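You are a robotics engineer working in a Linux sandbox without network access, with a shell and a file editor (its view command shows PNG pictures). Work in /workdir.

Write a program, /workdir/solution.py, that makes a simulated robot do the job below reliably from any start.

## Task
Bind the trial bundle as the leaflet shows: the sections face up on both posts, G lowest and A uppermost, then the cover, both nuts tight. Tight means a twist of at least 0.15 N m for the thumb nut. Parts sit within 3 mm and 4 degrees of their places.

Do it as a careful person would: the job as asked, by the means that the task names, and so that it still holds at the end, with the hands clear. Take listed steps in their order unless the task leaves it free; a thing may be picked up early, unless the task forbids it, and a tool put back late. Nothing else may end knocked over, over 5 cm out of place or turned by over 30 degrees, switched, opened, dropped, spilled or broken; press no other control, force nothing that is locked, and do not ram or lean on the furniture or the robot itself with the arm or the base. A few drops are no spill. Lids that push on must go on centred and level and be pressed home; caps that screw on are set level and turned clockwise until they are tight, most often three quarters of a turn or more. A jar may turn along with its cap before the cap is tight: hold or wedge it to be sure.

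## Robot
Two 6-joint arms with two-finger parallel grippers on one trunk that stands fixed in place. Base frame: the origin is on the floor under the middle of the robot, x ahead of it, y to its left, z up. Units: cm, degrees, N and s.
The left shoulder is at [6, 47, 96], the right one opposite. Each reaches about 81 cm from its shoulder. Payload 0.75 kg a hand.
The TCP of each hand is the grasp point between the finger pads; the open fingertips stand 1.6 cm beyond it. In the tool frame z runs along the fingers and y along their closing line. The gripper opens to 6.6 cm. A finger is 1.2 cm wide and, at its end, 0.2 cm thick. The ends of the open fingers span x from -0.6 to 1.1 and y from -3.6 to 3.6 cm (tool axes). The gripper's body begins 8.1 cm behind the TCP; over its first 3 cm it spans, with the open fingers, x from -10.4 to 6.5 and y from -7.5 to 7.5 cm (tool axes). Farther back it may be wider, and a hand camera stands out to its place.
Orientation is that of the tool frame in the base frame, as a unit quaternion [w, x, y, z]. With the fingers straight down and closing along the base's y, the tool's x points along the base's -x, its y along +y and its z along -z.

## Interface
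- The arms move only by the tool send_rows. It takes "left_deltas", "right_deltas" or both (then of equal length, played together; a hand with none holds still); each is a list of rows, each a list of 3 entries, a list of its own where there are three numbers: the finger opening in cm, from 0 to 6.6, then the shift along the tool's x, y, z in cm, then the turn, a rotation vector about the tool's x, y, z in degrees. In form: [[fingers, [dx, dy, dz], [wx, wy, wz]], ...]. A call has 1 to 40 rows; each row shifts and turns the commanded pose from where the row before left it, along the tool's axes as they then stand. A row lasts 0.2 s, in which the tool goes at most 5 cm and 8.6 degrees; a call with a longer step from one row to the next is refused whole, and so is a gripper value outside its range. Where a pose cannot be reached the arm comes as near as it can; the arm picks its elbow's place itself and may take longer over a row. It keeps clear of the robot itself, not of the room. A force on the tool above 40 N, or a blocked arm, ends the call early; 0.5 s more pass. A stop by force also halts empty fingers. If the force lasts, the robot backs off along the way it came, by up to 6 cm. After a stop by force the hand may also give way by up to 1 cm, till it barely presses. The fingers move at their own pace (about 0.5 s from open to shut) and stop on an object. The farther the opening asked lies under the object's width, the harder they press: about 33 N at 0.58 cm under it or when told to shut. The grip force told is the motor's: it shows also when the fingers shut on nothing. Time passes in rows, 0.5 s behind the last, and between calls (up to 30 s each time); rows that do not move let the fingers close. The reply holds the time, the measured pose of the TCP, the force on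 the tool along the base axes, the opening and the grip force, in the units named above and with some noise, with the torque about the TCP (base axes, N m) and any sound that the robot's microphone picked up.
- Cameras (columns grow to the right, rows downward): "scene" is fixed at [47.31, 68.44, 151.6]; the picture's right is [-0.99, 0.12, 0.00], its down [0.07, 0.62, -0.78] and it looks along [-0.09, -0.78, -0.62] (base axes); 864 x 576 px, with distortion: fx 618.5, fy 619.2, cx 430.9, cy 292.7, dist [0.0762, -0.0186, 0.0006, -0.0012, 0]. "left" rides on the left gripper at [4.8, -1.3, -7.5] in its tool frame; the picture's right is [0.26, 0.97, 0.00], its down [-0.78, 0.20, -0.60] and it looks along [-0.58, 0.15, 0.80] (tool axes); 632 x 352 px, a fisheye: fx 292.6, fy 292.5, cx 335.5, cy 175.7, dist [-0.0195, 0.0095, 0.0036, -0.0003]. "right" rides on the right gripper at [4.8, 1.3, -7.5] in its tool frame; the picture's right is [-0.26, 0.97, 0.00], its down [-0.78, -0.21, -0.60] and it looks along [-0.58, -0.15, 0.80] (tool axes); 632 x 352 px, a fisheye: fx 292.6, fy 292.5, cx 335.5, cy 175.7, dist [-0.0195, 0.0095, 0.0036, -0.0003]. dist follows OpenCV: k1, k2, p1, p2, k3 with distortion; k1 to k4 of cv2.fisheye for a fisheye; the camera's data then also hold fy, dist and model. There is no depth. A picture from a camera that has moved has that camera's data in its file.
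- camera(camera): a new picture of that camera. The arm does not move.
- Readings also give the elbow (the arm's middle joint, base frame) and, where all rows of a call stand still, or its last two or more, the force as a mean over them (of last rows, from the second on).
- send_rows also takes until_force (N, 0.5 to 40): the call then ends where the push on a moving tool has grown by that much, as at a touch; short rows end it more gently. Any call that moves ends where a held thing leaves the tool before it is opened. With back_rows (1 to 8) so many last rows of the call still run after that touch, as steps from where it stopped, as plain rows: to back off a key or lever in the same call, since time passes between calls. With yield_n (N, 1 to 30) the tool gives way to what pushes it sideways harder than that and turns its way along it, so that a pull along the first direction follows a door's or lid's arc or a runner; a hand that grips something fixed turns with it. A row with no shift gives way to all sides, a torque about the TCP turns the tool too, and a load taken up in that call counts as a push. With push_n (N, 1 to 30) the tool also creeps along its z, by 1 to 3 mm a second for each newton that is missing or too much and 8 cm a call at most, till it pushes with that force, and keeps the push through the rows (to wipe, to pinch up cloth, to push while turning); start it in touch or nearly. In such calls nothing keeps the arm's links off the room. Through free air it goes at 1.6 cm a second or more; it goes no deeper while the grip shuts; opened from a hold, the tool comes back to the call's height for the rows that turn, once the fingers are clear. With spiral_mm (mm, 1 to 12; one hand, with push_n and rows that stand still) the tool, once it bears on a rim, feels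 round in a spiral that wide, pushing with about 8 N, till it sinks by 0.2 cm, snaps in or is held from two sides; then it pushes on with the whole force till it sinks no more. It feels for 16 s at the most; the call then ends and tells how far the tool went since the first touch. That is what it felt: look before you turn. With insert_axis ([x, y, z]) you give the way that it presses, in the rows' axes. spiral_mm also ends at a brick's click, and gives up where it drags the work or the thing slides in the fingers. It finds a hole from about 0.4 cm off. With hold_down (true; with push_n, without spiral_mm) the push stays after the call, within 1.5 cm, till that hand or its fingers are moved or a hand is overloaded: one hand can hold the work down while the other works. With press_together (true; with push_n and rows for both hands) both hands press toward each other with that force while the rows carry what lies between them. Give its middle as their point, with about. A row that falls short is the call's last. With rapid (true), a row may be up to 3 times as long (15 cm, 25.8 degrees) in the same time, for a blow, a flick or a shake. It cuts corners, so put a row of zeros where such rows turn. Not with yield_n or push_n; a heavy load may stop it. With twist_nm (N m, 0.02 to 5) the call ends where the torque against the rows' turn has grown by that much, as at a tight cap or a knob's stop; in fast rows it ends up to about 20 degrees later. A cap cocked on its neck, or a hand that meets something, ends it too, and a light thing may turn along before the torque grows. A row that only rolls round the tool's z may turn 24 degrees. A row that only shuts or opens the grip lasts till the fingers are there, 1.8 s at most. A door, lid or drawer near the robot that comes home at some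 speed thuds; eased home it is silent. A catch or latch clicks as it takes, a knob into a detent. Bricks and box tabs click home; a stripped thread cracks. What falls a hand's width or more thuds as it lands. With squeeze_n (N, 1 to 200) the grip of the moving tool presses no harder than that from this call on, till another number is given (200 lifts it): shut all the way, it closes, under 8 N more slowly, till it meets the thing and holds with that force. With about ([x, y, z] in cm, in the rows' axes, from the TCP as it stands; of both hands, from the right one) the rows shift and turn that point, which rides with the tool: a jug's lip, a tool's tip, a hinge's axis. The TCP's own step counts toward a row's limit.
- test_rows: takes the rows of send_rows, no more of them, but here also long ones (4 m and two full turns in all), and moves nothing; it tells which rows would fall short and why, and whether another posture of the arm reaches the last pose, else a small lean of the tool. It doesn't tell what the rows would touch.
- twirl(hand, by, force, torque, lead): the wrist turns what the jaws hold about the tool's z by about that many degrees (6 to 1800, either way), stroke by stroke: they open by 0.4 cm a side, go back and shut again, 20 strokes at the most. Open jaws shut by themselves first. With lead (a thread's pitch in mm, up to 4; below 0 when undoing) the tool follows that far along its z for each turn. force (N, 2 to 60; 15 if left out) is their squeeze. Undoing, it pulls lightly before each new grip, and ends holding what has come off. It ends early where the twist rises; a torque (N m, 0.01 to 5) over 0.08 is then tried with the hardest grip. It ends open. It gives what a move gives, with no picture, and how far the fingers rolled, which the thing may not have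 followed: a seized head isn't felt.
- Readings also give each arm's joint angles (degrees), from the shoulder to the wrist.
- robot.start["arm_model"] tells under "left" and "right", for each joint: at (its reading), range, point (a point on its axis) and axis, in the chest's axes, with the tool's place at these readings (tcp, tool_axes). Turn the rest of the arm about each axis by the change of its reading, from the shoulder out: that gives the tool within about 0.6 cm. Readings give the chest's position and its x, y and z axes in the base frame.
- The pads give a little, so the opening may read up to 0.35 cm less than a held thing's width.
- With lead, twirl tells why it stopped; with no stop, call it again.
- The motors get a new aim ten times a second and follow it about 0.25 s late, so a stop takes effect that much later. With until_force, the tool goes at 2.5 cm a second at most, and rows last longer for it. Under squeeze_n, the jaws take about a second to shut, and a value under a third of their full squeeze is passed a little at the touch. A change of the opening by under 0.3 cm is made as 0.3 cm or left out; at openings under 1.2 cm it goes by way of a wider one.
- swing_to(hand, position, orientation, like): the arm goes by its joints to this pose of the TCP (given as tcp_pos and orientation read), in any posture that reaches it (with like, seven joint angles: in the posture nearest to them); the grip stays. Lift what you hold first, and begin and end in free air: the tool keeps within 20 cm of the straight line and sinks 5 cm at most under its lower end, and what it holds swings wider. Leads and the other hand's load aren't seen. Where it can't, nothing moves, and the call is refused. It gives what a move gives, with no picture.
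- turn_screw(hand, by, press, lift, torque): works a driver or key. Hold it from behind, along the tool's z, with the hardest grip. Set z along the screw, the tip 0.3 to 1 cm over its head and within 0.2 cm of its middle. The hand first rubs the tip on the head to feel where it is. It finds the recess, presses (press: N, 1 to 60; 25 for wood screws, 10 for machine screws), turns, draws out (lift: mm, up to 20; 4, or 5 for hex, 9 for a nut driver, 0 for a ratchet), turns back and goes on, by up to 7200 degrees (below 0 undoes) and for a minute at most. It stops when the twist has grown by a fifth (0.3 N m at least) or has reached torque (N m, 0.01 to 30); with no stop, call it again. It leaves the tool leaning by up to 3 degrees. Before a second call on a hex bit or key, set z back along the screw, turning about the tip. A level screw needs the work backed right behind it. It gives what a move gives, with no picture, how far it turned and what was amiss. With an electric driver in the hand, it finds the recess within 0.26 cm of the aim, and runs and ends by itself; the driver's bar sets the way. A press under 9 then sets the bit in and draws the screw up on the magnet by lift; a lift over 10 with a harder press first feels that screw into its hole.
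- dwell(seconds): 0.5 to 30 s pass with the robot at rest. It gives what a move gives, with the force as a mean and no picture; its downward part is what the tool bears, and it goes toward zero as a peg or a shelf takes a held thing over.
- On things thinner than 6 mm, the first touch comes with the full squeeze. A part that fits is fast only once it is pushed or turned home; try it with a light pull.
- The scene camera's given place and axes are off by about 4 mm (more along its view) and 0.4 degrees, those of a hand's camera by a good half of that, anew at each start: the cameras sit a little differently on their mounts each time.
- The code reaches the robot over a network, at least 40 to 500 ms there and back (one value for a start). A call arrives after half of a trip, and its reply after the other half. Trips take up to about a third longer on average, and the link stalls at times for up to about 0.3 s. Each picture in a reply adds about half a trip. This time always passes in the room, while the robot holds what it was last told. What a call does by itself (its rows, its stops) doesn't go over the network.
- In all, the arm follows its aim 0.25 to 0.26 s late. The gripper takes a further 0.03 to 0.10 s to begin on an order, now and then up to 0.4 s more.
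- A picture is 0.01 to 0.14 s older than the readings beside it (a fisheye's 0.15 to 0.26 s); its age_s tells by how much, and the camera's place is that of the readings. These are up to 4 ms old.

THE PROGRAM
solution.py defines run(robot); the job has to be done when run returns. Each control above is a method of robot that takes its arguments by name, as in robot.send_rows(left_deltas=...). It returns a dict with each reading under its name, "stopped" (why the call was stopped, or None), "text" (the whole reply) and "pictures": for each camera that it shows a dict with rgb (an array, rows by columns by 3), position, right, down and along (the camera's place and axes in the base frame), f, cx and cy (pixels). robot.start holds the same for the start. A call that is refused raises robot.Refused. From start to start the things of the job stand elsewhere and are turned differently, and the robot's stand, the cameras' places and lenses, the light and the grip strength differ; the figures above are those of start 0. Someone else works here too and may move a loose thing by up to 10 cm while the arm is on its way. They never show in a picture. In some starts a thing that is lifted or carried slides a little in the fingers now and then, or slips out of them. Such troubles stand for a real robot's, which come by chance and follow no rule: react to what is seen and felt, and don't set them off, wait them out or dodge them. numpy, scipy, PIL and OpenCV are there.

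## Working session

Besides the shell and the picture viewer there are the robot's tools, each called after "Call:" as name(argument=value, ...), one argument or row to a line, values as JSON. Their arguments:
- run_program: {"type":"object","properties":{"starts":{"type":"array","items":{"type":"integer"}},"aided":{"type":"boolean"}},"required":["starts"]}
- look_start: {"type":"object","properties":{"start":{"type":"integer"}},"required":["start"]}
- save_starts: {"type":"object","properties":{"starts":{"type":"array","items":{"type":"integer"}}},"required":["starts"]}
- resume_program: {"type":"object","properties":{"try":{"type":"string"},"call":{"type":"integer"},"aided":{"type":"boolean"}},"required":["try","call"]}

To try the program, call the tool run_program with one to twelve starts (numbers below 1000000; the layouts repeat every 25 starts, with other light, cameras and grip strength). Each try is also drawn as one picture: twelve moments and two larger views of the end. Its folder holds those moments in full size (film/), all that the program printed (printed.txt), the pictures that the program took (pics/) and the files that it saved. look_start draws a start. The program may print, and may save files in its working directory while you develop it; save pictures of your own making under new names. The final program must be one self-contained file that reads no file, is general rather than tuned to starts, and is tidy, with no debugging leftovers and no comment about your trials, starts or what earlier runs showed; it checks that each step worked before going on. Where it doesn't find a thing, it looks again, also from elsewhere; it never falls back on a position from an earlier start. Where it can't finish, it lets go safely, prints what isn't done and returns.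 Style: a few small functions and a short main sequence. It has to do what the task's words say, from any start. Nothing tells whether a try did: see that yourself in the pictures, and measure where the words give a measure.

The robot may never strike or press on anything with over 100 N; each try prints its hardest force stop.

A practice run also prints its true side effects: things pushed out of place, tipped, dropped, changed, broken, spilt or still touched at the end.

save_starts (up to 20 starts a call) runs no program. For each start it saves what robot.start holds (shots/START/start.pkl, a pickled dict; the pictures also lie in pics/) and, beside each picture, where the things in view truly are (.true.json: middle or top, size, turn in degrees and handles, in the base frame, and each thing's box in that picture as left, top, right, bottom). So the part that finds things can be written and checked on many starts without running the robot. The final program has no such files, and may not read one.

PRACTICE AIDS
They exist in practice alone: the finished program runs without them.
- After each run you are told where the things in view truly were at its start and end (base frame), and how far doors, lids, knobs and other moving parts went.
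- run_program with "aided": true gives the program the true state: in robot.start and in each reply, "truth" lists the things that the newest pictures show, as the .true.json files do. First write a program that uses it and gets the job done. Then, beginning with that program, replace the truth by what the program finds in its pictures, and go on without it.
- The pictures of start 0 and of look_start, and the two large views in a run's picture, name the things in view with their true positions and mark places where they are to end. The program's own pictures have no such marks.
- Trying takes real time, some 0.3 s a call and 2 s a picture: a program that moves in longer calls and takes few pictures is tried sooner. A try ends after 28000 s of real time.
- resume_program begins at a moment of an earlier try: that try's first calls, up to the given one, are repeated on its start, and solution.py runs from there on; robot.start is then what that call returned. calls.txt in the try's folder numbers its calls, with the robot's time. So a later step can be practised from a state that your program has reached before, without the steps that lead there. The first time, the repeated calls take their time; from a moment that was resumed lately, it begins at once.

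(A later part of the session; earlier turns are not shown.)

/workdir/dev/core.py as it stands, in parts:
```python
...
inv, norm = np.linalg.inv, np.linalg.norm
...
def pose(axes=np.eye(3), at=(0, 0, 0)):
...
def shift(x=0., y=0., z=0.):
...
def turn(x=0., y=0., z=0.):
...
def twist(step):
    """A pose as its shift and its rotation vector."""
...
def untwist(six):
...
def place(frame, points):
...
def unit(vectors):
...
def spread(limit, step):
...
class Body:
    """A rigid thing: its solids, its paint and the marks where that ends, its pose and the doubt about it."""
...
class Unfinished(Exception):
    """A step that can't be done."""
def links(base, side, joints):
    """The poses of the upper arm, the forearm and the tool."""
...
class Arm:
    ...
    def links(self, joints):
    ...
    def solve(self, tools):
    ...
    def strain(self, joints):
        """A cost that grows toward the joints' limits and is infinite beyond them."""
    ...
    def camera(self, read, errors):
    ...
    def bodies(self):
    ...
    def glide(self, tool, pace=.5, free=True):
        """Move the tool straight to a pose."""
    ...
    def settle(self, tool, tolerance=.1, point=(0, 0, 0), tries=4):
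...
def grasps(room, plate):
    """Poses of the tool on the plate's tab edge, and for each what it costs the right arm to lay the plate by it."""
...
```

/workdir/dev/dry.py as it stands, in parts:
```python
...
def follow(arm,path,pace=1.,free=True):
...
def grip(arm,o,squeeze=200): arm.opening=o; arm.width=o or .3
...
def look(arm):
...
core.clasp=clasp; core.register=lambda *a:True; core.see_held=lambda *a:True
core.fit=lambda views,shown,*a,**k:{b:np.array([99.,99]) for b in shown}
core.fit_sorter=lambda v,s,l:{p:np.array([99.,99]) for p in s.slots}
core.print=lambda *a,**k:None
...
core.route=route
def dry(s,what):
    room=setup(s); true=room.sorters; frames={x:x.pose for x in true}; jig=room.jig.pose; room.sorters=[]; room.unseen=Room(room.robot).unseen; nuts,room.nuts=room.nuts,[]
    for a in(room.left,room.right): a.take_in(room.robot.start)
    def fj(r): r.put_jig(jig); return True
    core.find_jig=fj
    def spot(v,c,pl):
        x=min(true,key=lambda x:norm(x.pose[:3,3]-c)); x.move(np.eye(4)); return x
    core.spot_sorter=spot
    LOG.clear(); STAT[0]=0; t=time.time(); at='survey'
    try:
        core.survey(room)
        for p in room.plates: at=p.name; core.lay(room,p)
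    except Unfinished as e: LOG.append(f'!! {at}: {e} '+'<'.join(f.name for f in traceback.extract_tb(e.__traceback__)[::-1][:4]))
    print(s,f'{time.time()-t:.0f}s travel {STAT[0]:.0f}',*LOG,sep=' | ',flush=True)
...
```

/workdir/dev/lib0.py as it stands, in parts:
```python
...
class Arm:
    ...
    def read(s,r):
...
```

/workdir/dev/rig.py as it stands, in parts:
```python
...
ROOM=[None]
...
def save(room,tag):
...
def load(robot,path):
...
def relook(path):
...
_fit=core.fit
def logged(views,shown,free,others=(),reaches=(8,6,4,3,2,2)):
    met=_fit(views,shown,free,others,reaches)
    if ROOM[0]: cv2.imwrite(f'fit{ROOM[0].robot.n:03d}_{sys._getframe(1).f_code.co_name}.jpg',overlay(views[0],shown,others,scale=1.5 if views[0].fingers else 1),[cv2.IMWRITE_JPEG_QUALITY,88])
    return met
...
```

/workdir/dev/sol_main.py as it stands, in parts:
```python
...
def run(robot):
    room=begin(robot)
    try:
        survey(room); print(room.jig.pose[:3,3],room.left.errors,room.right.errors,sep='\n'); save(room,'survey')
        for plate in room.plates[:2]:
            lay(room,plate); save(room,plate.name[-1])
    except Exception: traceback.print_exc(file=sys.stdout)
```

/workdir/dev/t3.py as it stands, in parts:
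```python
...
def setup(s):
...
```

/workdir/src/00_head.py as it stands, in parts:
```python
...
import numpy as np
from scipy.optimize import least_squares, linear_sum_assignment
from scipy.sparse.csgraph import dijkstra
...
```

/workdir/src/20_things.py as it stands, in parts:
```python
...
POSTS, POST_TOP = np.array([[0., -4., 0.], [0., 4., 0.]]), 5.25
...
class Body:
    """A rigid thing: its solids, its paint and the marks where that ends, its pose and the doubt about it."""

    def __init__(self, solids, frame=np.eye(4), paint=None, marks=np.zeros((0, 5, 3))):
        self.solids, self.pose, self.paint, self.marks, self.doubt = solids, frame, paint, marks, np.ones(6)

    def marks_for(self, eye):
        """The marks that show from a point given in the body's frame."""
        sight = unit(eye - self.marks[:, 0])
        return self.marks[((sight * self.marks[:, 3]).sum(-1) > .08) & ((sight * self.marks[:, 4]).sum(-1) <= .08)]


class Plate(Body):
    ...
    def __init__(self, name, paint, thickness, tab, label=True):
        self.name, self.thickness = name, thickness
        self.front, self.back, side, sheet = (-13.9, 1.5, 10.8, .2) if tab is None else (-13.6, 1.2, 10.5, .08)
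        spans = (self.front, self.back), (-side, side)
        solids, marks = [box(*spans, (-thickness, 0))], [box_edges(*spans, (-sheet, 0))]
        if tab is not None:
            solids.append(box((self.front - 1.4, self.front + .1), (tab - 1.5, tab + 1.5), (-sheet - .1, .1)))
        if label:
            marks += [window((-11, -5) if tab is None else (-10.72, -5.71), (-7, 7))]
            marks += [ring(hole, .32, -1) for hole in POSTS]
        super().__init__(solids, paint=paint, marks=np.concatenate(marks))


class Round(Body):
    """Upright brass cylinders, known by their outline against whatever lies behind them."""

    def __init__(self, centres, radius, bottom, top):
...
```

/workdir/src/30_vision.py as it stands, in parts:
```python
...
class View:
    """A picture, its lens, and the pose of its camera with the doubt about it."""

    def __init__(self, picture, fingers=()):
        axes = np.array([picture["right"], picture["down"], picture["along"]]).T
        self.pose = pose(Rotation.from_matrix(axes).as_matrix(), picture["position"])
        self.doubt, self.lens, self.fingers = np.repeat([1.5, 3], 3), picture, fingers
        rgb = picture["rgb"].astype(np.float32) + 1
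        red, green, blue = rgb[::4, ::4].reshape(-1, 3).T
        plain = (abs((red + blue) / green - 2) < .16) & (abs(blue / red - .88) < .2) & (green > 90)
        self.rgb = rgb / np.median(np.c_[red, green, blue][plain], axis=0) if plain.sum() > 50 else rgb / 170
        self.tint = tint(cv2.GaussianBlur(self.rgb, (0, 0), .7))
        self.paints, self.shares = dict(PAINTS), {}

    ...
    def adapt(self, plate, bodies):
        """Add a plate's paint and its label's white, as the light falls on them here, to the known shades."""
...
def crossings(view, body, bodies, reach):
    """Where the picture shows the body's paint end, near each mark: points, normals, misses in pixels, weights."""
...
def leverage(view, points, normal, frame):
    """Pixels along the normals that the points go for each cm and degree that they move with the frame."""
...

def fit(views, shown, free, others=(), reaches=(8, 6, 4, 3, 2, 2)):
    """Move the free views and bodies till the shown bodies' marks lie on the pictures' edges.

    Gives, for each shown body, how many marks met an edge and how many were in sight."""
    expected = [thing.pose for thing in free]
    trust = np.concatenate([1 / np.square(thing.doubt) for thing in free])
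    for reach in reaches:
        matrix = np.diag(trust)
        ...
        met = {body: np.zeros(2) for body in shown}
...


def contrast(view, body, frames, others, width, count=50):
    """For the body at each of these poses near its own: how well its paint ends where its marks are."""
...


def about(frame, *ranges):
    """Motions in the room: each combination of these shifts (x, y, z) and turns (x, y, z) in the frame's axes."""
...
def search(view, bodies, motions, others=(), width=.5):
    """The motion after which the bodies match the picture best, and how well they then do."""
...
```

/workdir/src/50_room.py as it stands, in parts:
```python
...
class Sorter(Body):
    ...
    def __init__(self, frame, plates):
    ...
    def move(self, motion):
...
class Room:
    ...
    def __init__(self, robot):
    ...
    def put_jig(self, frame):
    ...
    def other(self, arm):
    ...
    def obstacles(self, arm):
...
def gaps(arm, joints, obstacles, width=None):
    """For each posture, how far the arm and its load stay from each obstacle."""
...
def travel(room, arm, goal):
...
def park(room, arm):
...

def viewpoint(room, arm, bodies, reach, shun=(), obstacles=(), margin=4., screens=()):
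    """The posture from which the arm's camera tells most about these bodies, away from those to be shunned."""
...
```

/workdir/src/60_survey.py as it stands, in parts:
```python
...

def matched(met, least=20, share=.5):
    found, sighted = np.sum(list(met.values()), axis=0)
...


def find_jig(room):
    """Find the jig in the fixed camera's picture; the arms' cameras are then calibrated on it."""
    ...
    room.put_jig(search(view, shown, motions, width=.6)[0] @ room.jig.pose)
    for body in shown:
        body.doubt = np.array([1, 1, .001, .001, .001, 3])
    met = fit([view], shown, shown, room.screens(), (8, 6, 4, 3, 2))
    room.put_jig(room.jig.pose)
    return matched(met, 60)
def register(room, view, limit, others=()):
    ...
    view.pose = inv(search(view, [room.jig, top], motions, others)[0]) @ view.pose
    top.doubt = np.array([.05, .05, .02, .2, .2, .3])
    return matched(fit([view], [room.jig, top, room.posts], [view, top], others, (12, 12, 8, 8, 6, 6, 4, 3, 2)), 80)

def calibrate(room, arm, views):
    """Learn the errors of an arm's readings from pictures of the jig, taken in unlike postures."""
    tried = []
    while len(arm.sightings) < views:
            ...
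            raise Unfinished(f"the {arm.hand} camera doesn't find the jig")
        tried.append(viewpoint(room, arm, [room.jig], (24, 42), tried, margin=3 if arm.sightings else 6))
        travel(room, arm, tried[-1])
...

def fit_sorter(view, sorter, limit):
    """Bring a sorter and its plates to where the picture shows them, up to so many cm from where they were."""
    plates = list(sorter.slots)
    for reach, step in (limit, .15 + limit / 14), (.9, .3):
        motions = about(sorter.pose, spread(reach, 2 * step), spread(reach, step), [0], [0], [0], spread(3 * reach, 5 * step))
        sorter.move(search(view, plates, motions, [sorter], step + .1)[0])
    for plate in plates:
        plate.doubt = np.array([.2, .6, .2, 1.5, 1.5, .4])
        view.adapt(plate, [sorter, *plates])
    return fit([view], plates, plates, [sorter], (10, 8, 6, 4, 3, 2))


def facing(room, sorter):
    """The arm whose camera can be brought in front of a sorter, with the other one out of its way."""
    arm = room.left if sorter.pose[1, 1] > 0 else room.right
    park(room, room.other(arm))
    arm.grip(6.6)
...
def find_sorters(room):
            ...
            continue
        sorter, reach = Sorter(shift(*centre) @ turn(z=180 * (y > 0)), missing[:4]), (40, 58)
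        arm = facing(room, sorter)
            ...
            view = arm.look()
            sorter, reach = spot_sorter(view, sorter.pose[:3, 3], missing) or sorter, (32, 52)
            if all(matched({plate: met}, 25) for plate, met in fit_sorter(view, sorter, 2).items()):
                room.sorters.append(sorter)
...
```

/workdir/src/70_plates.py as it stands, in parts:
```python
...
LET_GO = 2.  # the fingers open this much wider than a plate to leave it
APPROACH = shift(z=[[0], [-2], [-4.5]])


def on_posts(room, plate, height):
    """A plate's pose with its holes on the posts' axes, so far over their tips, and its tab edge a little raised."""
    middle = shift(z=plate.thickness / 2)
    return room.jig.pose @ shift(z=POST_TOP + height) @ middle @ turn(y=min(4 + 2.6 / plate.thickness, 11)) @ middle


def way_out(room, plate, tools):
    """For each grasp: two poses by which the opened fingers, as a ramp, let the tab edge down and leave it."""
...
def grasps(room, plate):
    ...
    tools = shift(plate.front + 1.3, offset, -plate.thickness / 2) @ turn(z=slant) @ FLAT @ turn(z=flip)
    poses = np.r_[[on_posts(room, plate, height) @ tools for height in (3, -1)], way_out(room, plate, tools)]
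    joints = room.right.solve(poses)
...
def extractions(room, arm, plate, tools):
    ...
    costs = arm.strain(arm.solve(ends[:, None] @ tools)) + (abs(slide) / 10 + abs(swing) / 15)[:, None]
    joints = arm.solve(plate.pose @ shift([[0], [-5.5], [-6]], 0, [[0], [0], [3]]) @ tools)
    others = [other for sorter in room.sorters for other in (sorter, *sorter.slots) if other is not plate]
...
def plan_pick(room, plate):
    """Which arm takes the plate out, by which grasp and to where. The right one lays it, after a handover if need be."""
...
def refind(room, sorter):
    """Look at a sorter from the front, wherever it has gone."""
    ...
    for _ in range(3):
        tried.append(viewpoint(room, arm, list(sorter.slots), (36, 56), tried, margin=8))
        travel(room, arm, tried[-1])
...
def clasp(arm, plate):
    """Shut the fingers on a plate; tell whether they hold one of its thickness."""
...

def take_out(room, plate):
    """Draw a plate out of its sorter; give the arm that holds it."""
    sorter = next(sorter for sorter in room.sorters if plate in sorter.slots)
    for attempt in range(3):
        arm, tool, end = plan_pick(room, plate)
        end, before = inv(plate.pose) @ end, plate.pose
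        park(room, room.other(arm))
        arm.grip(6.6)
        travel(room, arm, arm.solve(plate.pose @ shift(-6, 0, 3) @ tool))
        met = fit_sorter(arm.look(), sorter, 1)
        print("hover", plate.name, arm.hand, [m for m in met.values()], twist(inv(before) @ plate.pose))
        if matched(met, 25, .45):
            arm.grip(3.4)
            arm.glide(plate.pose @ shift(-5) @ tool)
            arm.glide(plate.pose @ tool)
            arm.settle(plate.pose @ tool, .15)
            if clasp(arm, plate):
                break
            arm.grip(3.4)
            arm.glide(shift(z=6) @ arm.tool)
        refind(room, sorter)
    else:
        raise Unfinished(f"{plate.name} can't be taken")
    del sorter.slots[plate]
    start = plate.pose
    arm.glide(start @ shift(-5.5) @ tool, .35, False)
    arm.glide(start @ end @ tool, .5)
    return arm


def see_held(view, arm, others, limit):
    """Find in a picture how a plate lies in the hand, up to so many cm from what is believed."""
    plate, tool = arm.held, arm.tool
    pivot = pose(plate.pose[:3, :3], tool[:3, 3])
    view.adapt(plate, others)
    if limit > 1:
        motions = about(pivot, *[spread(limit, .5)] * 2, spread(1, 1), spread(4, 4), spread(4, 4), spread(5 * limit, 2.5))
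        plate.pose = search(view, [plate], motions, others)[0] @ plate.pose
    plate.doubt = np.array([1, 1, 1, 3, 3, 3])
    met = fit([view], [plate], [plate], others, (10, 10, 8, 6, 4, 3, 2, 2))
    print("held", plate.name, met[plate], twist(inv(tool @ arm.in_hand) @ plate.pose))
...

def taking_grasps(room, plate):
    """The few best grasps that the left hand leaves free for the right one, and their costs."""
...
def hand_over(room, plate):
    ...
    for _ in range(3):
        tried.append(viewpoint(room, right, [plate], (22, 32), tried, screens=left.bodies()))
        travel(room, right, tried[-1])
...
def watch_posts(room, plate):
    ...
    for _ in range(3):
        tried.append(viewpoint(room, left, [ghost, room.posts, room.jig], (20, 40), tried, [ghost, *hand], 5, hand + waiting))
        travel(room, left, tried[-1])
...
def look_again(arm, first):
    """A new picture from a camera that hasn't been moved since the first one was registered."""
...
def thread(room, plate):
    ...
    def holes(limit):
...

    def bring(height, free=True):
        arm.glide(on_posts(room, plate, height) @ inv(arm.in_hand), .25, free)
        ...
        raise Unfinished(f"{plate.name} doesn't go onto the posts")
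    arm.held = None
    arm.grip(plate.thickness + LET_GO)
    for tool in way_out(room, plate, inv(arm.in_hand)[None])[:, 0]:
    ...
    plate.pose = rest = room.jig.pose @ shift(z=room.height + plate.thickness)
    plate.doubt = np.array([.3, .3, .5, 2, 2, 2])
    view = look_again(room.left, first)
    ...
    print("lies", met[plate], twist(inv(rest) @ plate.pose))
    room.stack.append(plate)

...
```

View /workdir/runs/013_start2/film.png

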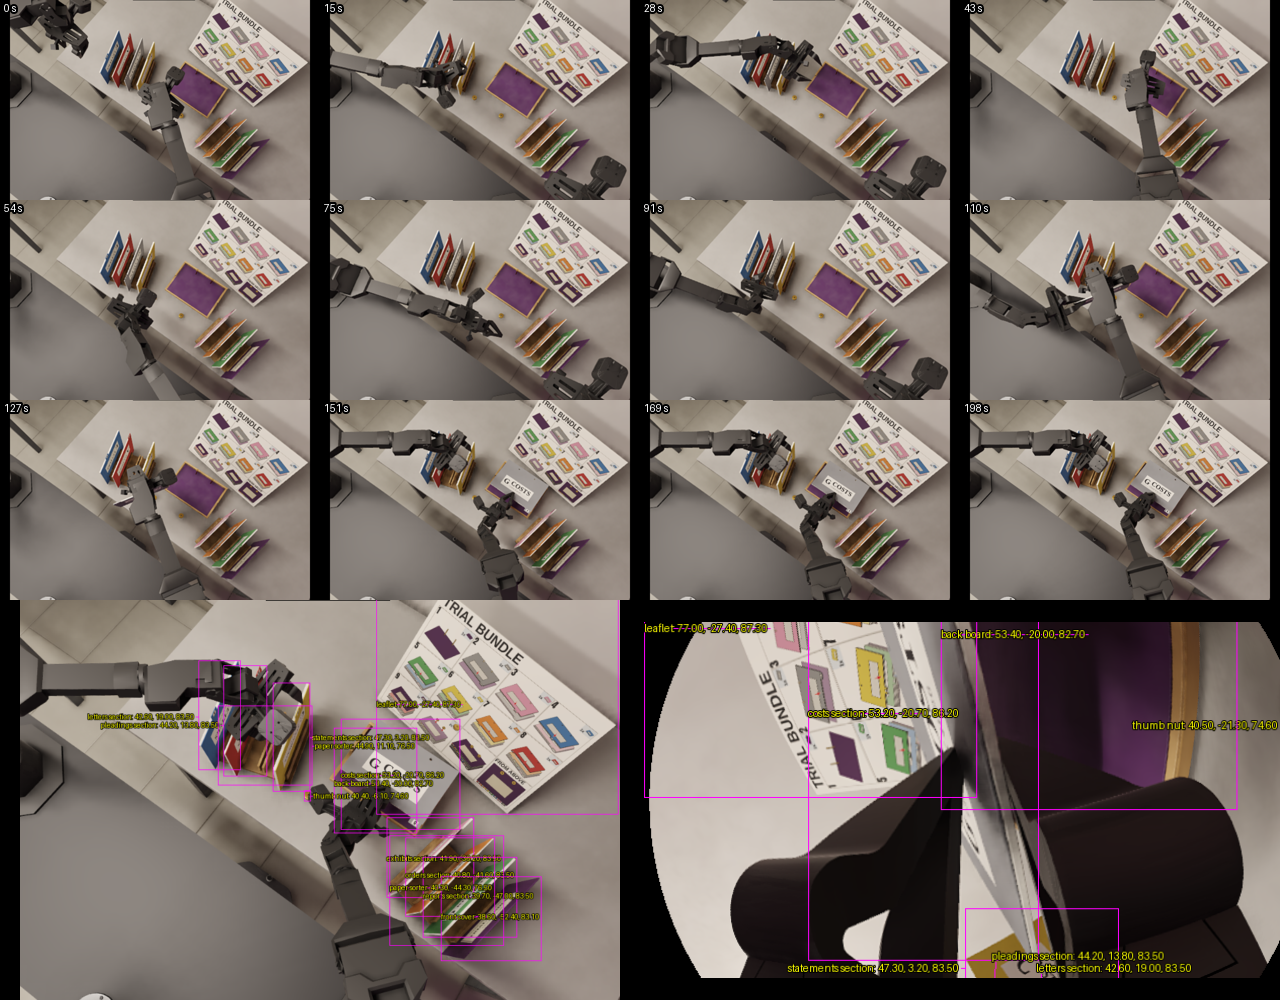

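```bash
cd /workdir
python3 - <<'EOF'
def sub(path,a,b,n=1):
    s=open(path).read(); assert a in s,(path,a); open(path,'w').write(s.replace(a,b))
def cut(path,a,b,new):
    s=open(path).read(); i=s.index(a); j=s.index(b,i) if b else len(s); open(path,'w').write(s[:i]+new+s[j:])
sub('src/20_things.py','''its paint and the marks where that ends, its pose and the doubt about it."""''','''its pose, its paint and the marks where that ends."""''')
sub('src/20_things.py','self.solids, self.pose, self.paint, self.marks, self.doubt = solids, frame, paint, marks, np.ones(6)','self.solids, self.pose, self.paint, self.marks = solids, frame, paint, marks')
sub('src/20_things.py','''        super().__init__(solids, paint=paint, marks=np.concatenate(marks))
''','''        super().__init__(solids, paint=paint, marks=np.concatenate(marks))

    def marks_for(self, eye):
        marks = super().marks_for(eye)
        return marks[unit(eye - marks[:, 0])[:, 2] > .1]
''')
sub('src/30_vision.py','and the pose of its camera with the doubt about it.','and the pose of its camera.')
sub('src/30_vision.py','self.doubt, self.lens, self.fingers = np.repeat([1.5, 3], 3), picture, fingers','self.lens, self.fingers = picture, fingers')
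cut('src/30_vision.py','def fit(','def contrast(','''def within(shifts, turns, pivot=(0, 0, 0)):
    """How firmly a pose is believed that may be off by so many cm and degrees, at and about a point of its own."""
    rows = np.eye(6)
    rows[:3, 3:] = np.radians(np.cross(pivot, np.eye(3)))
    rows /= np.r_[np.ones(3) * shifts, np.ones(3) * turns][:, None]
    return rows.T @ rows


def fit(view, shown, free, others=(), reaches=(10, 10, 8, 6, 4, 3, 2, 2)):
    """Move what is free (bodies or the view, each with how firmly its pose is believed) till the shown bodies'
    marks lie on the picture's edges. Gives, for each shown body, how many marks met an edge and how many it shows."""
    expected, trust = [thing.pose for thing in free], block_diag(*free.values())
    for reach in reaches:
        matrix, met = trust.copy(), []
        vector = trust @ np.concatenate([twist(inv(thing.pose) @ first) for thing, first in zip(free, expected)])
        for body in shown:
            points, normal, miss, weight = crossings(view, body, [*shown, *others], reach)
            met.append([np.sum((weight > 0) & (abs(miss) < 1.2)), len(miss)])
            weight = .3 * weight / (1 + (4 * miss / reach) ** 2) * (2 / reach) ** 2
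            rows = np.hstack([leverage(view, points, normal, thing.pose) * ((thing is body) - (thing is view))
                              for thing in free])
            matrix += rows.T @ (rows * weight[:, None])
            vector += rows.T @ (miss * weight)
        covariance = inv(matrix)
        for i, (thing, step) in enumerate(zip(free, (covariance @ vector).reshape(-1, 6))):
            thing.pose, thing.scatter = thing.pose @ untwist(step), covariance[6 * i:6 * i + 6, 6 * i:6 * i + 6]
    return np.array(met)


def matched(met, least, share=.5):
    found, shown = met.reshape(-1, 2).sum(0)
    return found >= max(least, share * shown)


''')
sub('src/30_vision.py','''    rows[:3, 3:] = np.radians(np.cross(pivot, np.eye(3)))''','''    rows[:3, 3:] = np.radians(np.cross(pivot, np.eye(3)))''')
sub('src/00_head.py','from scipy.optimize','from scipy.linalg import block_diag\nfrom scipy.optimize')
cut('src/60_survey.py','def matched(','def find_jig','')
cut('src/60_survey.py','    for body in shown:\n        body.doubt','    room.put_jig(room.jig.pose)','''    met = fit(view, shown, {body: within((1, 1, .001), (.001, .001, 3)) for body in shown}, room.screens())
''')
cut('src/60_survey.py','    top.doubt =','\n\ndef calibrate','''    free = {view: within(1.5, 3), top: within((.05, .05, .02), .2)}
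    return matched(fit(view, [room.jig, top, room.posts], free, others, (12, 12, 8, 8, 6, 6, 4, 3, 2)), 80)
''')
cut('src/60_survey.py','def fit_sorter','def facing','''def fit_sorter(view, sorter, limit):
    """Bring a sorter and its plates to where the picture shows them, up to so many cm from where they were."""
    plates, believed = list(sorter.slots), view.pose
    for reach, step in [(limit, .15 + limit / 14), (.9, .3)] if limit > 1 else []:
        motions = about(sorter.pose, spread(reach, 2 * step), spread(reach, step), [0], [0], [0], spread(3 * reach, 5 * step))
        sorter.move(search(view, plates, motions, [sorter], step + .1)[0])
    for plate in plates:
        view.adapt(plate, [sorter, *plates])
    doubt = within(.4, .7, place(inv(view.pose), sorter.pose[:3, 3] + 12 * Z))
    met = fit(view, plates, {view: doubt}, [sorter])
    if matched(met, 30):
        sorter.move(believed @ inv(view.pose))
    return met


''')
sub('src/60_survey.py','all(matched({plate: met}, 25) for plate, met in fit_sorter(view, sorter, 2).items())','all(matched(met, 25) for met in fit_sorter(view, sorter, 2))')
cut('src/50_room.py','def viewpoint',None,'''def viewpoint(room, arm, bodies, nearest, shun=(), obstacles=(), margin=4., screens=(), steep=-1.):
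    """The posture from which the arm's camera tells most about these bodies, away from those to be shunned."""
    random, count = np.random.default_rng(len(shun)), 30000
    centre = np.mean([place(body.pose, solid.points).mean(0) for body in bodies for solid in body.solids[:2]], axis=0)
    along = unit(random.normal(-.8 * Z, 1, (count, 3)))
    right = unit(np.cross(along, random.normal(size=(count, 3))))
    ranges = np.linspace(nearest, nearest + 24, count)[:, None]
    cameras = pose(np.stack([right, np.cross(along, right), along], -1), centre - along * ranges)
    cameras = cameras @ turn(x=random.uniform(-16, -4, count))
    joints = arm.solve(cameras @ inv(arm.mount))
    keep, blocking = [], [*room.obstacles(arm), *obstacles]
    for part in np.array_split(np.flatnonzero((arm.strain(joints) < 1.1) & (-along[:, 2] > steep)), 12):
        if len(part) and len(keep) < 150:
            keep.extend(part[gaps(arm, joints[part], blocking).min(-1) > margin][:50])
    if not keep:
        raise Unfinished(f"the {arm.hand} camera can't be brought into view")
    view, screens, worth = arm.view(room.robot.start), [*bodies, *screens], []
    for view.pose, posture in zip(cameras[keep], joints[keep]):
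        rows = [leverage(view, *view.marks(body, screens)[::2], body.pose) for body in bodies]
        told = np.mean([np.linalg.slogdet(part.T @ part + np.eye(6))[1] for part in rows])
        near = sum(np.exp(-norm(posture - other) / 40) for other in shun)
        worth.append(told - 12 * near - 2 * arm.strain(posture) - norm(posture - arm.joints) / 100)
    return joints[keep[np.argmax(worth)]]


''')
sub('src/60_survey.py','(24, 42), tried','26, tried')
sub('src/60_survey.py','missing[:4]), (40, 58)','missing[:4]), 42')
sub('src/60_survey.py','sorter, (32, 52)','sorter, 34')
sub('src/70_plates.py','(36, 56), tried','42, tried')
sub('src/70_plates.py','(22, 32), tried','24, tried')
cut('src/70_plates.py','def on_posts','def way_out','''def on_posts(room, plate, height):
    """A plate's pose with its holes on the posts' axes, so far over their tips. The holes' end dips as it goes down."""
    middle, pitch = shift(z=plate.thickness / 2), np.clip(4 - 4.5 * height, 3, 4 + 2.6 / plate.thickness)
    return room.jig.pose @ shift(z=POST_TOP + height) @ middle @ turn(y=pitch) @ middle


''')
sub('src/70_plates.py','for height in (3, -1)]','for height in (3, -1.2)]')
sub('src/70_plates.py','''shift([[0], [-5.5], [-6]], 0, [[0], [0], [3]]) @ tools''','''np.array([[np.eye(4)], [shift(-5.5)], [HOVER]]) @ tools''')
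sub('src/70_plates.py','APPROACH = shift(z=[[0], [-2], [-4.5]])\n','APPROACH = shift(z=[[0], [-2], [-4.5]])\nHOVER = shift(-6.5, 0, 4)  # over a standing plate and before its face, which the hand\'s camera then sees\n')
cut('src/70_plates.py','def take_out','def taking_grasps','''def take_out(room, plate):
    """Draw a plate out of its sorter; give the arm that holds it."""
    sorter = next(sorter for sorter in room.sorters if plate in sorter.slots)
    for attempt in range(4):
        arm, tool, end = plan_pick(room, plate)
        end, before = inv(plate.pose) @ end, plate.pose
        park(room, room.other(arm))
        arm.grip(6.6)
        travel(room, arm, arm.solve(plate.pose @ HOVER @ tool))
        met = fit_sorter(arm.look(), sorter, 1)
        print("hover", plate.name, arm.hand, met.ravel(), twist(inv(before) @ plate.pose))
        if matched(met, 30) or (attempt and met[:, 1].sum() < 60):
            arm.grip(3.4)
            arm.glide(plate.pose @ shift(-5.5) @ tool)
            arm.glide(plate.pose @ tool)
            arm.settle(plate.pose @ tool, .15)
            if clasp(arm, plate):
                break
            arm.grip(3.4)
            arm.glide(shift(z=6) @ arm.tool)
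        refind(room, sorter)
    else:
        raise Unfinished(f"{plate.name} can't be taken")
    del sorter.slots[plate]
    start = plate.pose
    arm.glide(start @ shift(-5.5) @ tool, .35, False)
    arm.glide(start @ end @ tool, .5)
    return arm


def see_held(view, arm, others, limit):
    """Find in a picture how a plate lies between the pads, up to so many cm from what is believed."""
    plate, tool = arm.held, arm.tool
    pads = place(inv(arm.in_hand), .5 * Z)
    plate.pose = tool @ arm.in_hand @ shift(z=pads[2] + plate.thickness / 2)
    view.adapt(plate, others)
    if limit > 1:
        motions = about(plate.pose @ shift(*pads), *[spread(limit, .5)] * 2, [0], [0], spread(8, 4), spread(5 * limit, 2.5))
        plate.pose = search(view, [plate], motions, others)[0] @ plate.pose
    met = fit(view, [plate], {plate: within((1, 1, .12), (2, 4, 4), pads)}, others)
    print("held", plate.name, met[0], twist(inv(tool @ arm.in_hand) @ plate.pose))
    if matched(met, 50):
        arm.in_hand = inv(tool) @ plate.pose
    plate.pose = tool @ arm.in_hand
    return matched(met, 50)


''')
sub('src/70_plates.py','[ghost, room.posts, room.jig], (20, 40), tried, [ghost, *hand], 5, hand + waiting)','[ghost, room.posts, room.stack[-1]], 16, tried, [ghost, *hand], 4, hand + waiting, .6)')
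cut('src/70_plates.py','    def bring(','    arm.held = None\n    arm.grip(plate.thickness','''    def tool_at(height, x=0., y=0.):
        return shift(x, y) @ on_posts(room, plate, height) @ inv(arm.in_hand)

    travel(room, arm, arm.solve(tool_at(2, -1.5)))
    holes(3)
    for attempt in range(6):
        for _ in range(3):
            arm.glide(tool_at(.6), .25)
            arm.settle(tool_at(.6), .07, arm.in_hand[:3, 3])
            if norm(holes(1)[:, :2], axis=1).max() < .14:
                break
        sweep = min(.1 * attempt, .3)
        path = [tool_at(.3 - i / 20, sweep * np.cos(i * np.pi / 4), sweep * np.sin(i * np.pi / 4)) for i in range(17)]
        arm.follow(arm.solve(np.array([*path, tool_at(-1.2)])), .06, False)
        height = holes(1)[:, 2]
        if height.max() < -.55:
            break
        sight = first.pose[:3, 3] - place(room.jig.pose, POST_TOP * Z)
        first.pose = shift(*-sight * height.max().clip(-.2, .4) / sight[2]) @ first.pose
    else:
        raise Unfinished(f"{plate.name} doesn't go onto the posts")
''')
cut('src/70_plates.py','    plate.doubt = np.array([.3, .3, .5','    room.stack.append','''    met = fit(look_again(room.left, first), [plate], {plate: within((.3, .3, .5), 2)}, arm.bodies())
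    print("lies", met[0], twist(inv(rest) @ plate.pose))
''')
sub('dev/rig.py','''def logged(views,shown,free,others=(),reaches=(8,6,4,3,2,2)):
    met=_fit(views,shown,free,others,reaches)''','''def logged(view,shown,free,others=(),*a):
    met=_fit(view,shown,free,others,*a); views=[view]''')
sub('dev/dry.py',"core.fit=lambda views,shown,*a,**k:{b:np.array([99.,99]) for b in shown}","core.fit=lambda view,shown,*a,**k:np.full((len(shown),2),99)")
sub('dev/dry.py',"{p:np.array([99.,99]) for p in s.slots}","np.full((len(s.slots),2),99)")
EOF
dev/build.sh; cd dev; cat > t6.py <<'EOF'
from d2 import *
# pivot check
p=np.array([-12.,3,1]); T=within(1,1e3,p); d=twist(shift(*p)@turn(0,2,1)@shift(*-p)); print(d@T@d)
EOF
python3 t6.py
cat >> dry.py <<'EOF'
EOF
sed -i 's/^def dry(s,what):/_w=core.watch_posts\ndef w(room,p):\n    v=_w(room,p); e=place(inv(room.jig.pose),v.pose[:3,3])-5.25*Z\n    if p.name[-1] in "GCr": LOG.append(f"{e.round()} {norm(e):.0f}")\n    return v\ncore.watch_posts=w\ndef dry(s,what):/' dry.py;  (timeout 550 python3 dry.py '[2,4,6,12]' > /tmp/d0 2>&1 & timeout 550 python3 dry.py '[0,1,9,21]' > /tmp/d1 2>&1; wait); cat /tmp/d0 /tmp/d1 | cut -c1-400
```

```text
8.862150886659919e-05
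2 | 23s travel 6827 | [-22.  18.  21.] 35 | [-17.  23.  18.] 34 | [-20.  19.  17.] 33
4 | 27s travel 6353 | [-18.  19.  18.] 32 | [-15.  20.  15.] 29 | [-15.  20.  16.] 29
6 | 20s travel 6059 | [-22.  18.  21.] 35 | [-17.  23.  18.] 34 | [-20.  19.  17.] 33
12 | 30s travel 7912 | [ 7. 19. 18.] 27 | [ 7. 19. 17.] 26 | [ 7. 19. 15.] 25
0 | 25s travel 6749 | [-22.  18.  21.] 35 | [-15.  20.  15.] 29 | [-20.  19.  17.] 33
1 | 22s travel 5960 | [-22.  18.  21.] 35 | [-17.  23.  18.] 34 | [-20.  19.  17.] 33
9 | 23s travel 6363 | [-22.  18.  21.] 35 | [-17.  23.  18.] 34 | [-20.  19.  17.] 33
21 | 29s travel 7050 | [-17.  20.  20.] 33 | [-16.  20.  15.] 30 | [-15.  20.  16.] 29
```

```bash
cd /workdir/dev; cat > t7.py <<'EOF'
from t3 import *
for s in 2,4,12,0:
    room=setup(s); plate=room.plates[0]; left,right=room.left,room.right; del [x for x in room.sorters if plate in x.slots][0].slots[plate]
    tools,costs=grasps(room,plate); right.in_hand=inv(tools[costs.argmin()]); ghost=copy(plate); ghost.pose=on_posts(room,plate,1)
    hand=[Body(so,f) for so,f in zip(LINKS,right.links(right.solve(ghost.pose@inv(right.in_hand))))]
    random=np.random.default_rng(0); count=60000; centre=place(room.jig.pose,[-2,0,5]); arm=left
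    along = unit(random.normal(-.8 * Z, 1, (count, 3))); rt = unit(np.cross(along, random.normal(size=(count, 3))))
    ranges = np.linspace(12, 36, count)[:, None]
    cameras = pose(np.stack([rt, np.cross(along, rt), along], -1), centre - along * ranges)@ turn(x=random.uniform(-20, 4, count))
    joints = arm.solve(cameras @ inv(arm.mount)); k=np.flatnonzero((arm.strain(joints)<1.1)&(-along[:,2]>.5))
    k=k[gaps(arm,joints[k],[*room.obstacles(arm),ghost,*hand]).min(-1)>3]
    view=arm.view(room.robot.start); out=[]
    for i in k[:900:2]:
        view.pose=cameras[i]; r=leverage(view,*view.marks(ghost,[ghost,*hand])[::2],ghost.pose)
        C=inv(.3*r.T@r+within((1,1,.12),(2,4,4),[-12,0,0]))
        r2=np.concatenate([leverage(view,*view.marks(b,[room.jig,room.stack[0]])[::2],shift(z=5)@room.jig.pose) for b in(room.jig,room.stack[0],room.posts)]); C2=inv(.3*r2.T@r2+within(1,3))
        out.append((ranges[i,0],np.sqrt(np.trace(C[:2,:2])),np.sqrt(np.trace(C2[:2,:2])),len(r),len(r2),arm.strain(joints[i]),np.degrees(np.arcsin(-along[i,2]))))
    out=np.array(out); print('layout',s,len(k))
    for lo in range(12,36,4):
        m=out[(out[:,0]>=lo)&(out[:,0]<lo+4)]
        if len(m): print(len(m),np.array2string(m[np.hypot(m[:,1],m[:,2]).argmin()],precision=3))
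EOF
python3 t7.py
```

```text
layout 2 327
12 [ 25.763   0.042   0.026 256.    588.      0.525  39.645]
46 [ 29.136   0.037   0.037 233.    600.      0.318  56.386]
106 [ 32.596   0.044   0.04  281.    642.      0.255  51.68 ]
layout 4 749
3 [ 23.533   0.027   0.046 192.    525.      0.21   61.684]
49 [ 26.6     0.034   0.031 249.    620.      0.282  57.32 ]
128 [ 29.011   0.037   0.034 267.    664.      0.362  59.04 ]
195 [ 32.917   0.046   0.038 281.    630.      0.316  51.893]
layout 12 1920
25 [ 18.581   0.029   0.026 201.    444.      0.3    49.21 ]
118 [ 20.327   0.026   0.03  233.    575.      0.085  52.918]
201 [ 25.066   0.028   0.034 234.    580.      0.095  64.707]
106 [ 28.051   0.039   0.031 232.    659.      0.053  58.56 ]
layout 0 985
2 [ 18.929   0.029   0.038 154.    413.      0.954  62.337]
30 [ 20.327   0.026   0.03  232.    575.      0.155  52.918]
84 [ 25.066   0.028   0.034 235.    582.      1.044  64.707]
154 [ 29.136   0.037   0.037 234.    604.      0.127  56.386]
180 [ 32.969   0.044   0.037 281.    608.      0.905  50.972]
```

```bash
cd /workdir; cat >> dev/rig.py <<'EOF'
NAMES=dict(zip(['costs','exhibits','letters','reports','statements','orders','pleadings','front'],[e[0] for e in STACK]))
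def true_of(name):
    T=ROOM[0].robot.truth if ROOM[0] else None
    for t in T or []:
        n=t['name'].split()[0]
        if NAMES.get(n,n)==name: return t
def true_holes(plate):
    t,b=true_of(plate.name),true_of('back')
    if not(t and b): return ''
    a=np.radians(t['yaw']+90); L=(6.2 if plate.name=='cover' else 6.9); k=np.radians(t['tilt'])
    d=np.array(t['centre'])+L*np.array([np.cos(a)*np.cos(k),np.sin(a),-np.sin(k)])-b['centre']-[6.2,0,2.7+plate.thickness/2]
    return f"true {d} yaw {t['yaw']+90:.0f} tilt {t['tilt']}"
QUIET=[]
def _print(*a,**k):
    if a[0]=='held' and abs(a[3][:3]).max()<.5 and abs(a[3][3:]).max()<2.5 and a[2][0]>.7*a[2][1]: return
    if a[0] in('holes','lies'):
        p=[p for p in ROOM[0].plates if p not in ROOM[0].stack][0]; a=(*a,true_holes(p))
    print(ROOM[0].robot.n if ROOM[0] else '',*a)
core.print=_print
EOF
sed -i 's/room.plates\[:2\]/room.plates[:3]/; s/print(room.jig.pose\[:3,3\],room.left.errors,room.right.errors,sep=.\\n.); //' dev/sol_main.py; cp dev/sol_main.py solution.py; cat solution.py
```

```text
import sys; sys.path.insert(0,'/workdir/dev')
from rig import *
def run(robot):
    room=begin(robot)
    try:
        survey(room); save(room,'survey')
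        for plate in room.plates[:3]:
            lay(room,plate); save(room,plate.name[-1])
    except Exception: traceback.print_exc(file=sys.stdout)
```

Call:
run_program(
  starts=[2,4],
  aided=true,
)

```text
start 2: the program ran to its end; ended at 331 s after 188 calls; force stops 0; side effects: none; picture: runs/014_start2/film.png
truly, at the start (base frame, cm): costs section middle [45.7, 8.5, 83.5], turned -164.0 degrees; exhibits section middle [41.9, -36.2, 83.5], turned -11.0 degrees; letters section middle [42.6, 19.1, 83.5], turned -164.0 degrees; reports section middle [39.7, -47.0, 83.5], turned -11.0 degrees; statements section middle [47.2, 3.2, 83.5], turned -164.0 degrees; orders section middle [40.8, -41.6, 83.5], turned -11.0 degrees; pleadings section middle [44.2, 13.8, 83.5], turned -164.0 degrees; front cover middle [38.6, -52.4, 83.1], turned -11.0 degrees; thumb nut middle [40.4, -6.1, 74.6], turned -70.0 degrees; thumb nut middle [40.5, -21.3, 74.6], turned -74.0 degrees; back board middle [53.5, -20.0, 82.7], turned -90.0 degrees; paper sorter middle [44.9, 11.2, 76.5], turned -74.0 degrees; paper sorter middle [40.3, -44.3, 76.5], turned -101.0 degrees
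truly, at the end (base frame, cm): costs section middle [52.7, -20.0, 80.5], turned -90.0 degrees; exhibits section middle [52.7, -20.1, 81.0], turned -90.0 degrees; letters section middle [52.7, -20.0, 81.6], turned -90.0 degrees; reports section middle [39.7, -47.0, 83.5], turned -11.0 degrees; statements section middle [47.2, 3.3, 83.5], turned -164.0 degrees; orders section middle [40.8, -41.6, 83.5], turned -11.0 degrees; pleadings section middle [44.2, 13.8, 83.5], turned -164.0 degrees; front cover middle [38.6, -52.4, 83.1], turned -11.0 degrees; thumb nut middle [40.4, -6.1, 74.6], turned -70.0 degrees; thumb nut middle [40.5, -21.3, 74.6], turned -74.0 degrees; back board middle [53.4, -20.0, 82.7], turned -90.0 degrees; paper sorter middle [40.3, -44.3, 76.5], turned -101.0 degrees; paper sorter middle [44.9, 11.2, 76.5], turned -74.0 degrees; leaflet middle [77.0, -27.4, 87.3], turned -100.0 degrees
== survey at call 33 cpu 11
36 hover section G left [ 54  55  87  87 132 133   0   0] [-0.13 -0.14  0.2  -0.2   0.03  0.32]
68 holes [-1.32  0.03  2.08 -1.34  0.03  2.09] true [-1.31 -0.22  2.04] yaw -1 tilt 3
75 holes [ 0.02 -0.02  0.59  0.01 -0.02  0.58] true [ 0.09 -0.1   0.64] yaw 0 tilt 3
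78 held section G [171 247] [ 0.06 -0.04  0.05 -0.38 -0.21 -0.49]
78 holes [ 0.02 -0.01 -1.27  0.05 -0.01 -1.32] true [-0.   0.  -1.3] yaw 0 tilt 10
87 lies [196 253] [-0.19  0.09  0.22  0.21  0.12  0.08] true [-0.1  0.  -5.1] yaw 0 tilt 0
== G at call 87 cpu 15
92 hover section F right [ 42  53  51  53 112 113 137 138] [-0.12  0.24  0.33  0.31 -0.53 -0.01]
108 holes [-1.17  0.04  1.79 -1.09  0.04  1.8 ] true [-1.21 -0.02  1.94] yaw -1 tilt 3
115 holes [-0.05 -0.06  0.55 -0.05 -0.06  0.52] true [-0.11  0.    0.74] yaw 0 tilt 3
118 holes [ 0.02 -0.22 -1.33  0.01 -0.22 -1.33] true [-0.07 -0.1  -1.16] yaw 0 tilt 8
127 lies [200 249] [-0.1  -0.03  0.   -0.11  0.51  0.  ] true [-0.1  0.  -4.7] yaw 0 tilt 0
== F at call 127 cpu 18
132 hover section E left [163 169   0   0   0   0] [-0.01  0.01  0.06  0.29 -0.37 -0.22]
161 holes [-1.17 -0.18  1.95 -1.16 -0.18  1.92] true [-1.31  0.    2.14] yaw 0 tilt 3
168 holes [ 0.05 -0.12  0.41  0.06 -0.12  0.36] true [-0.11  0.    0.54] yaw 0 tilt 3
171 holes [ 0.12  0.13 -0.1   0.09  0.13 -0.12] true [-0.03  0.1   0.1 ] yaw 0 tilt 5
176 holes [-0.07  0.05  0.22 -0.09  0.05  0.27] true [-0.03  0.    0.4 ] yaw 0 tilt 5
179 holes [ 0.04 -0.02 -1.14  0.02 -0.02 -1.12] true [ 0.03  0.   -0.96] yaw 0 tilt 8
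188 lies [229 250] [-0.06  0.06  0.09 -0.27 -0.43  0.04] true [ 0.   0.  -4.1] yaw 0 tilt 0
== E at call 188 cpu 23

start 4: the program ran to its end; ended at 131 s after 55 calls; force stops 0; side effects: none; picture: runs/014_start4/film.png
truly, at the start (base frame, cm): costs section middle [44.4, 4.7, 83.5], turned -145.0 degrees; exhibits section middle [52.2, -45.3, 83.5], turned -35.0 degrees; letters section middle [38.1, 13.7, 83.5], turned -145.0 degrees; reports section middle [45.9, -54.3, 83.5], turned -35.0 degrees; statements section middle [47.6, 0.2, 83.5], turned -145.0 degrees; orders section middle [49.1, -49.8, 83.5], turned -35.0 degrees; pleadings section middle [41.3, 9.2, 83.5], turned -145.0 degrees; front cover middle [42.7, -58.8, 83.1], turned -35.0 degrees; thumb nut middle [31.6, -11.5, 74.6], turned -71.0 degrees; thumb nut middle [29.5, -24.7, 74.6], turned 165.0 degrees; paper sorter middle [42.8, 7.0, 76.5], turned -55.0 degrees; paper sorter middle [47.5, -52.0, 76.5], turned -125.0 degrees; back board middle [43.5, -20.0, 82.7], turned -90.0 degrees
truly, at the end (base frame, cm): costs section middle [44.4, 4.7, 83.5], turned -145.0 degrees; exhibits section middle [52.2, -45.3, 83.5], turned -35.0 degrees; letters section middle [38.1, 13.7, 83.5], turned -145.0 degrees; reports section middle [45.9, -54.3, 83.5], turned -35.0 degrees; statements section middle [47.6, 0.2, 83.5], turned -145.0 degrees; orders section middle [49.1, -49.8, 83.5], turned -35.0 degrees; pleadings section middle [41.3, 9.2, 83.5], turned -145.0 degrees; front cover middle [42.7, -58.8, 83.1], turned -35.0 degrees; thumb nut middle [31.6, -11.5, 74.6], turned -71.0 degrees; thumb nut middle [29.5, -24.7, 74.6], turned 165.0 degrees;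 back board middle [43.5, -20.0, 82.7], turned -90.0 degrees; paper sorter middle [42.8, 7.0, 76.5], turned -55.0 degrees
Traceback (most recent call last):
  File "solution.py", line 6, in run
    survey(room); save(room,'survey')
    ~~~~~~^^^^^^
  File "/workdir/dev/core.py", line 827, in survey
    find_sorters(room)
    ~~~~~~~~~~~~^^^^^^
  File "/workdir/dev/core.py", line 811, in find_sorters
    raise Unfinished("not found: " + ", ".join(plate.name for plate in missing))
core.Unfinished: not found: section G, section E, section C, section A
```

```bash
cd /workdir; cat > solution.py <<'EOF'
import sys; sys.path.insert(0,'/workdir/dev')
from rig import *
def run(robot):
    room=load(robot,'runs/014_start2/ck_E.pkl')
    try:
        for plate in room.plates[3:]:
            lay(room,plate); save(room,plate.name[-1])
    except Exception: traceback.print_exc(file=sys.stdout)
EOF
python3 dev/mont.py view/a.jpg 3 0.55 0 runs/014_start4/fit*sorter.jpg
```

```text
(no output)
```

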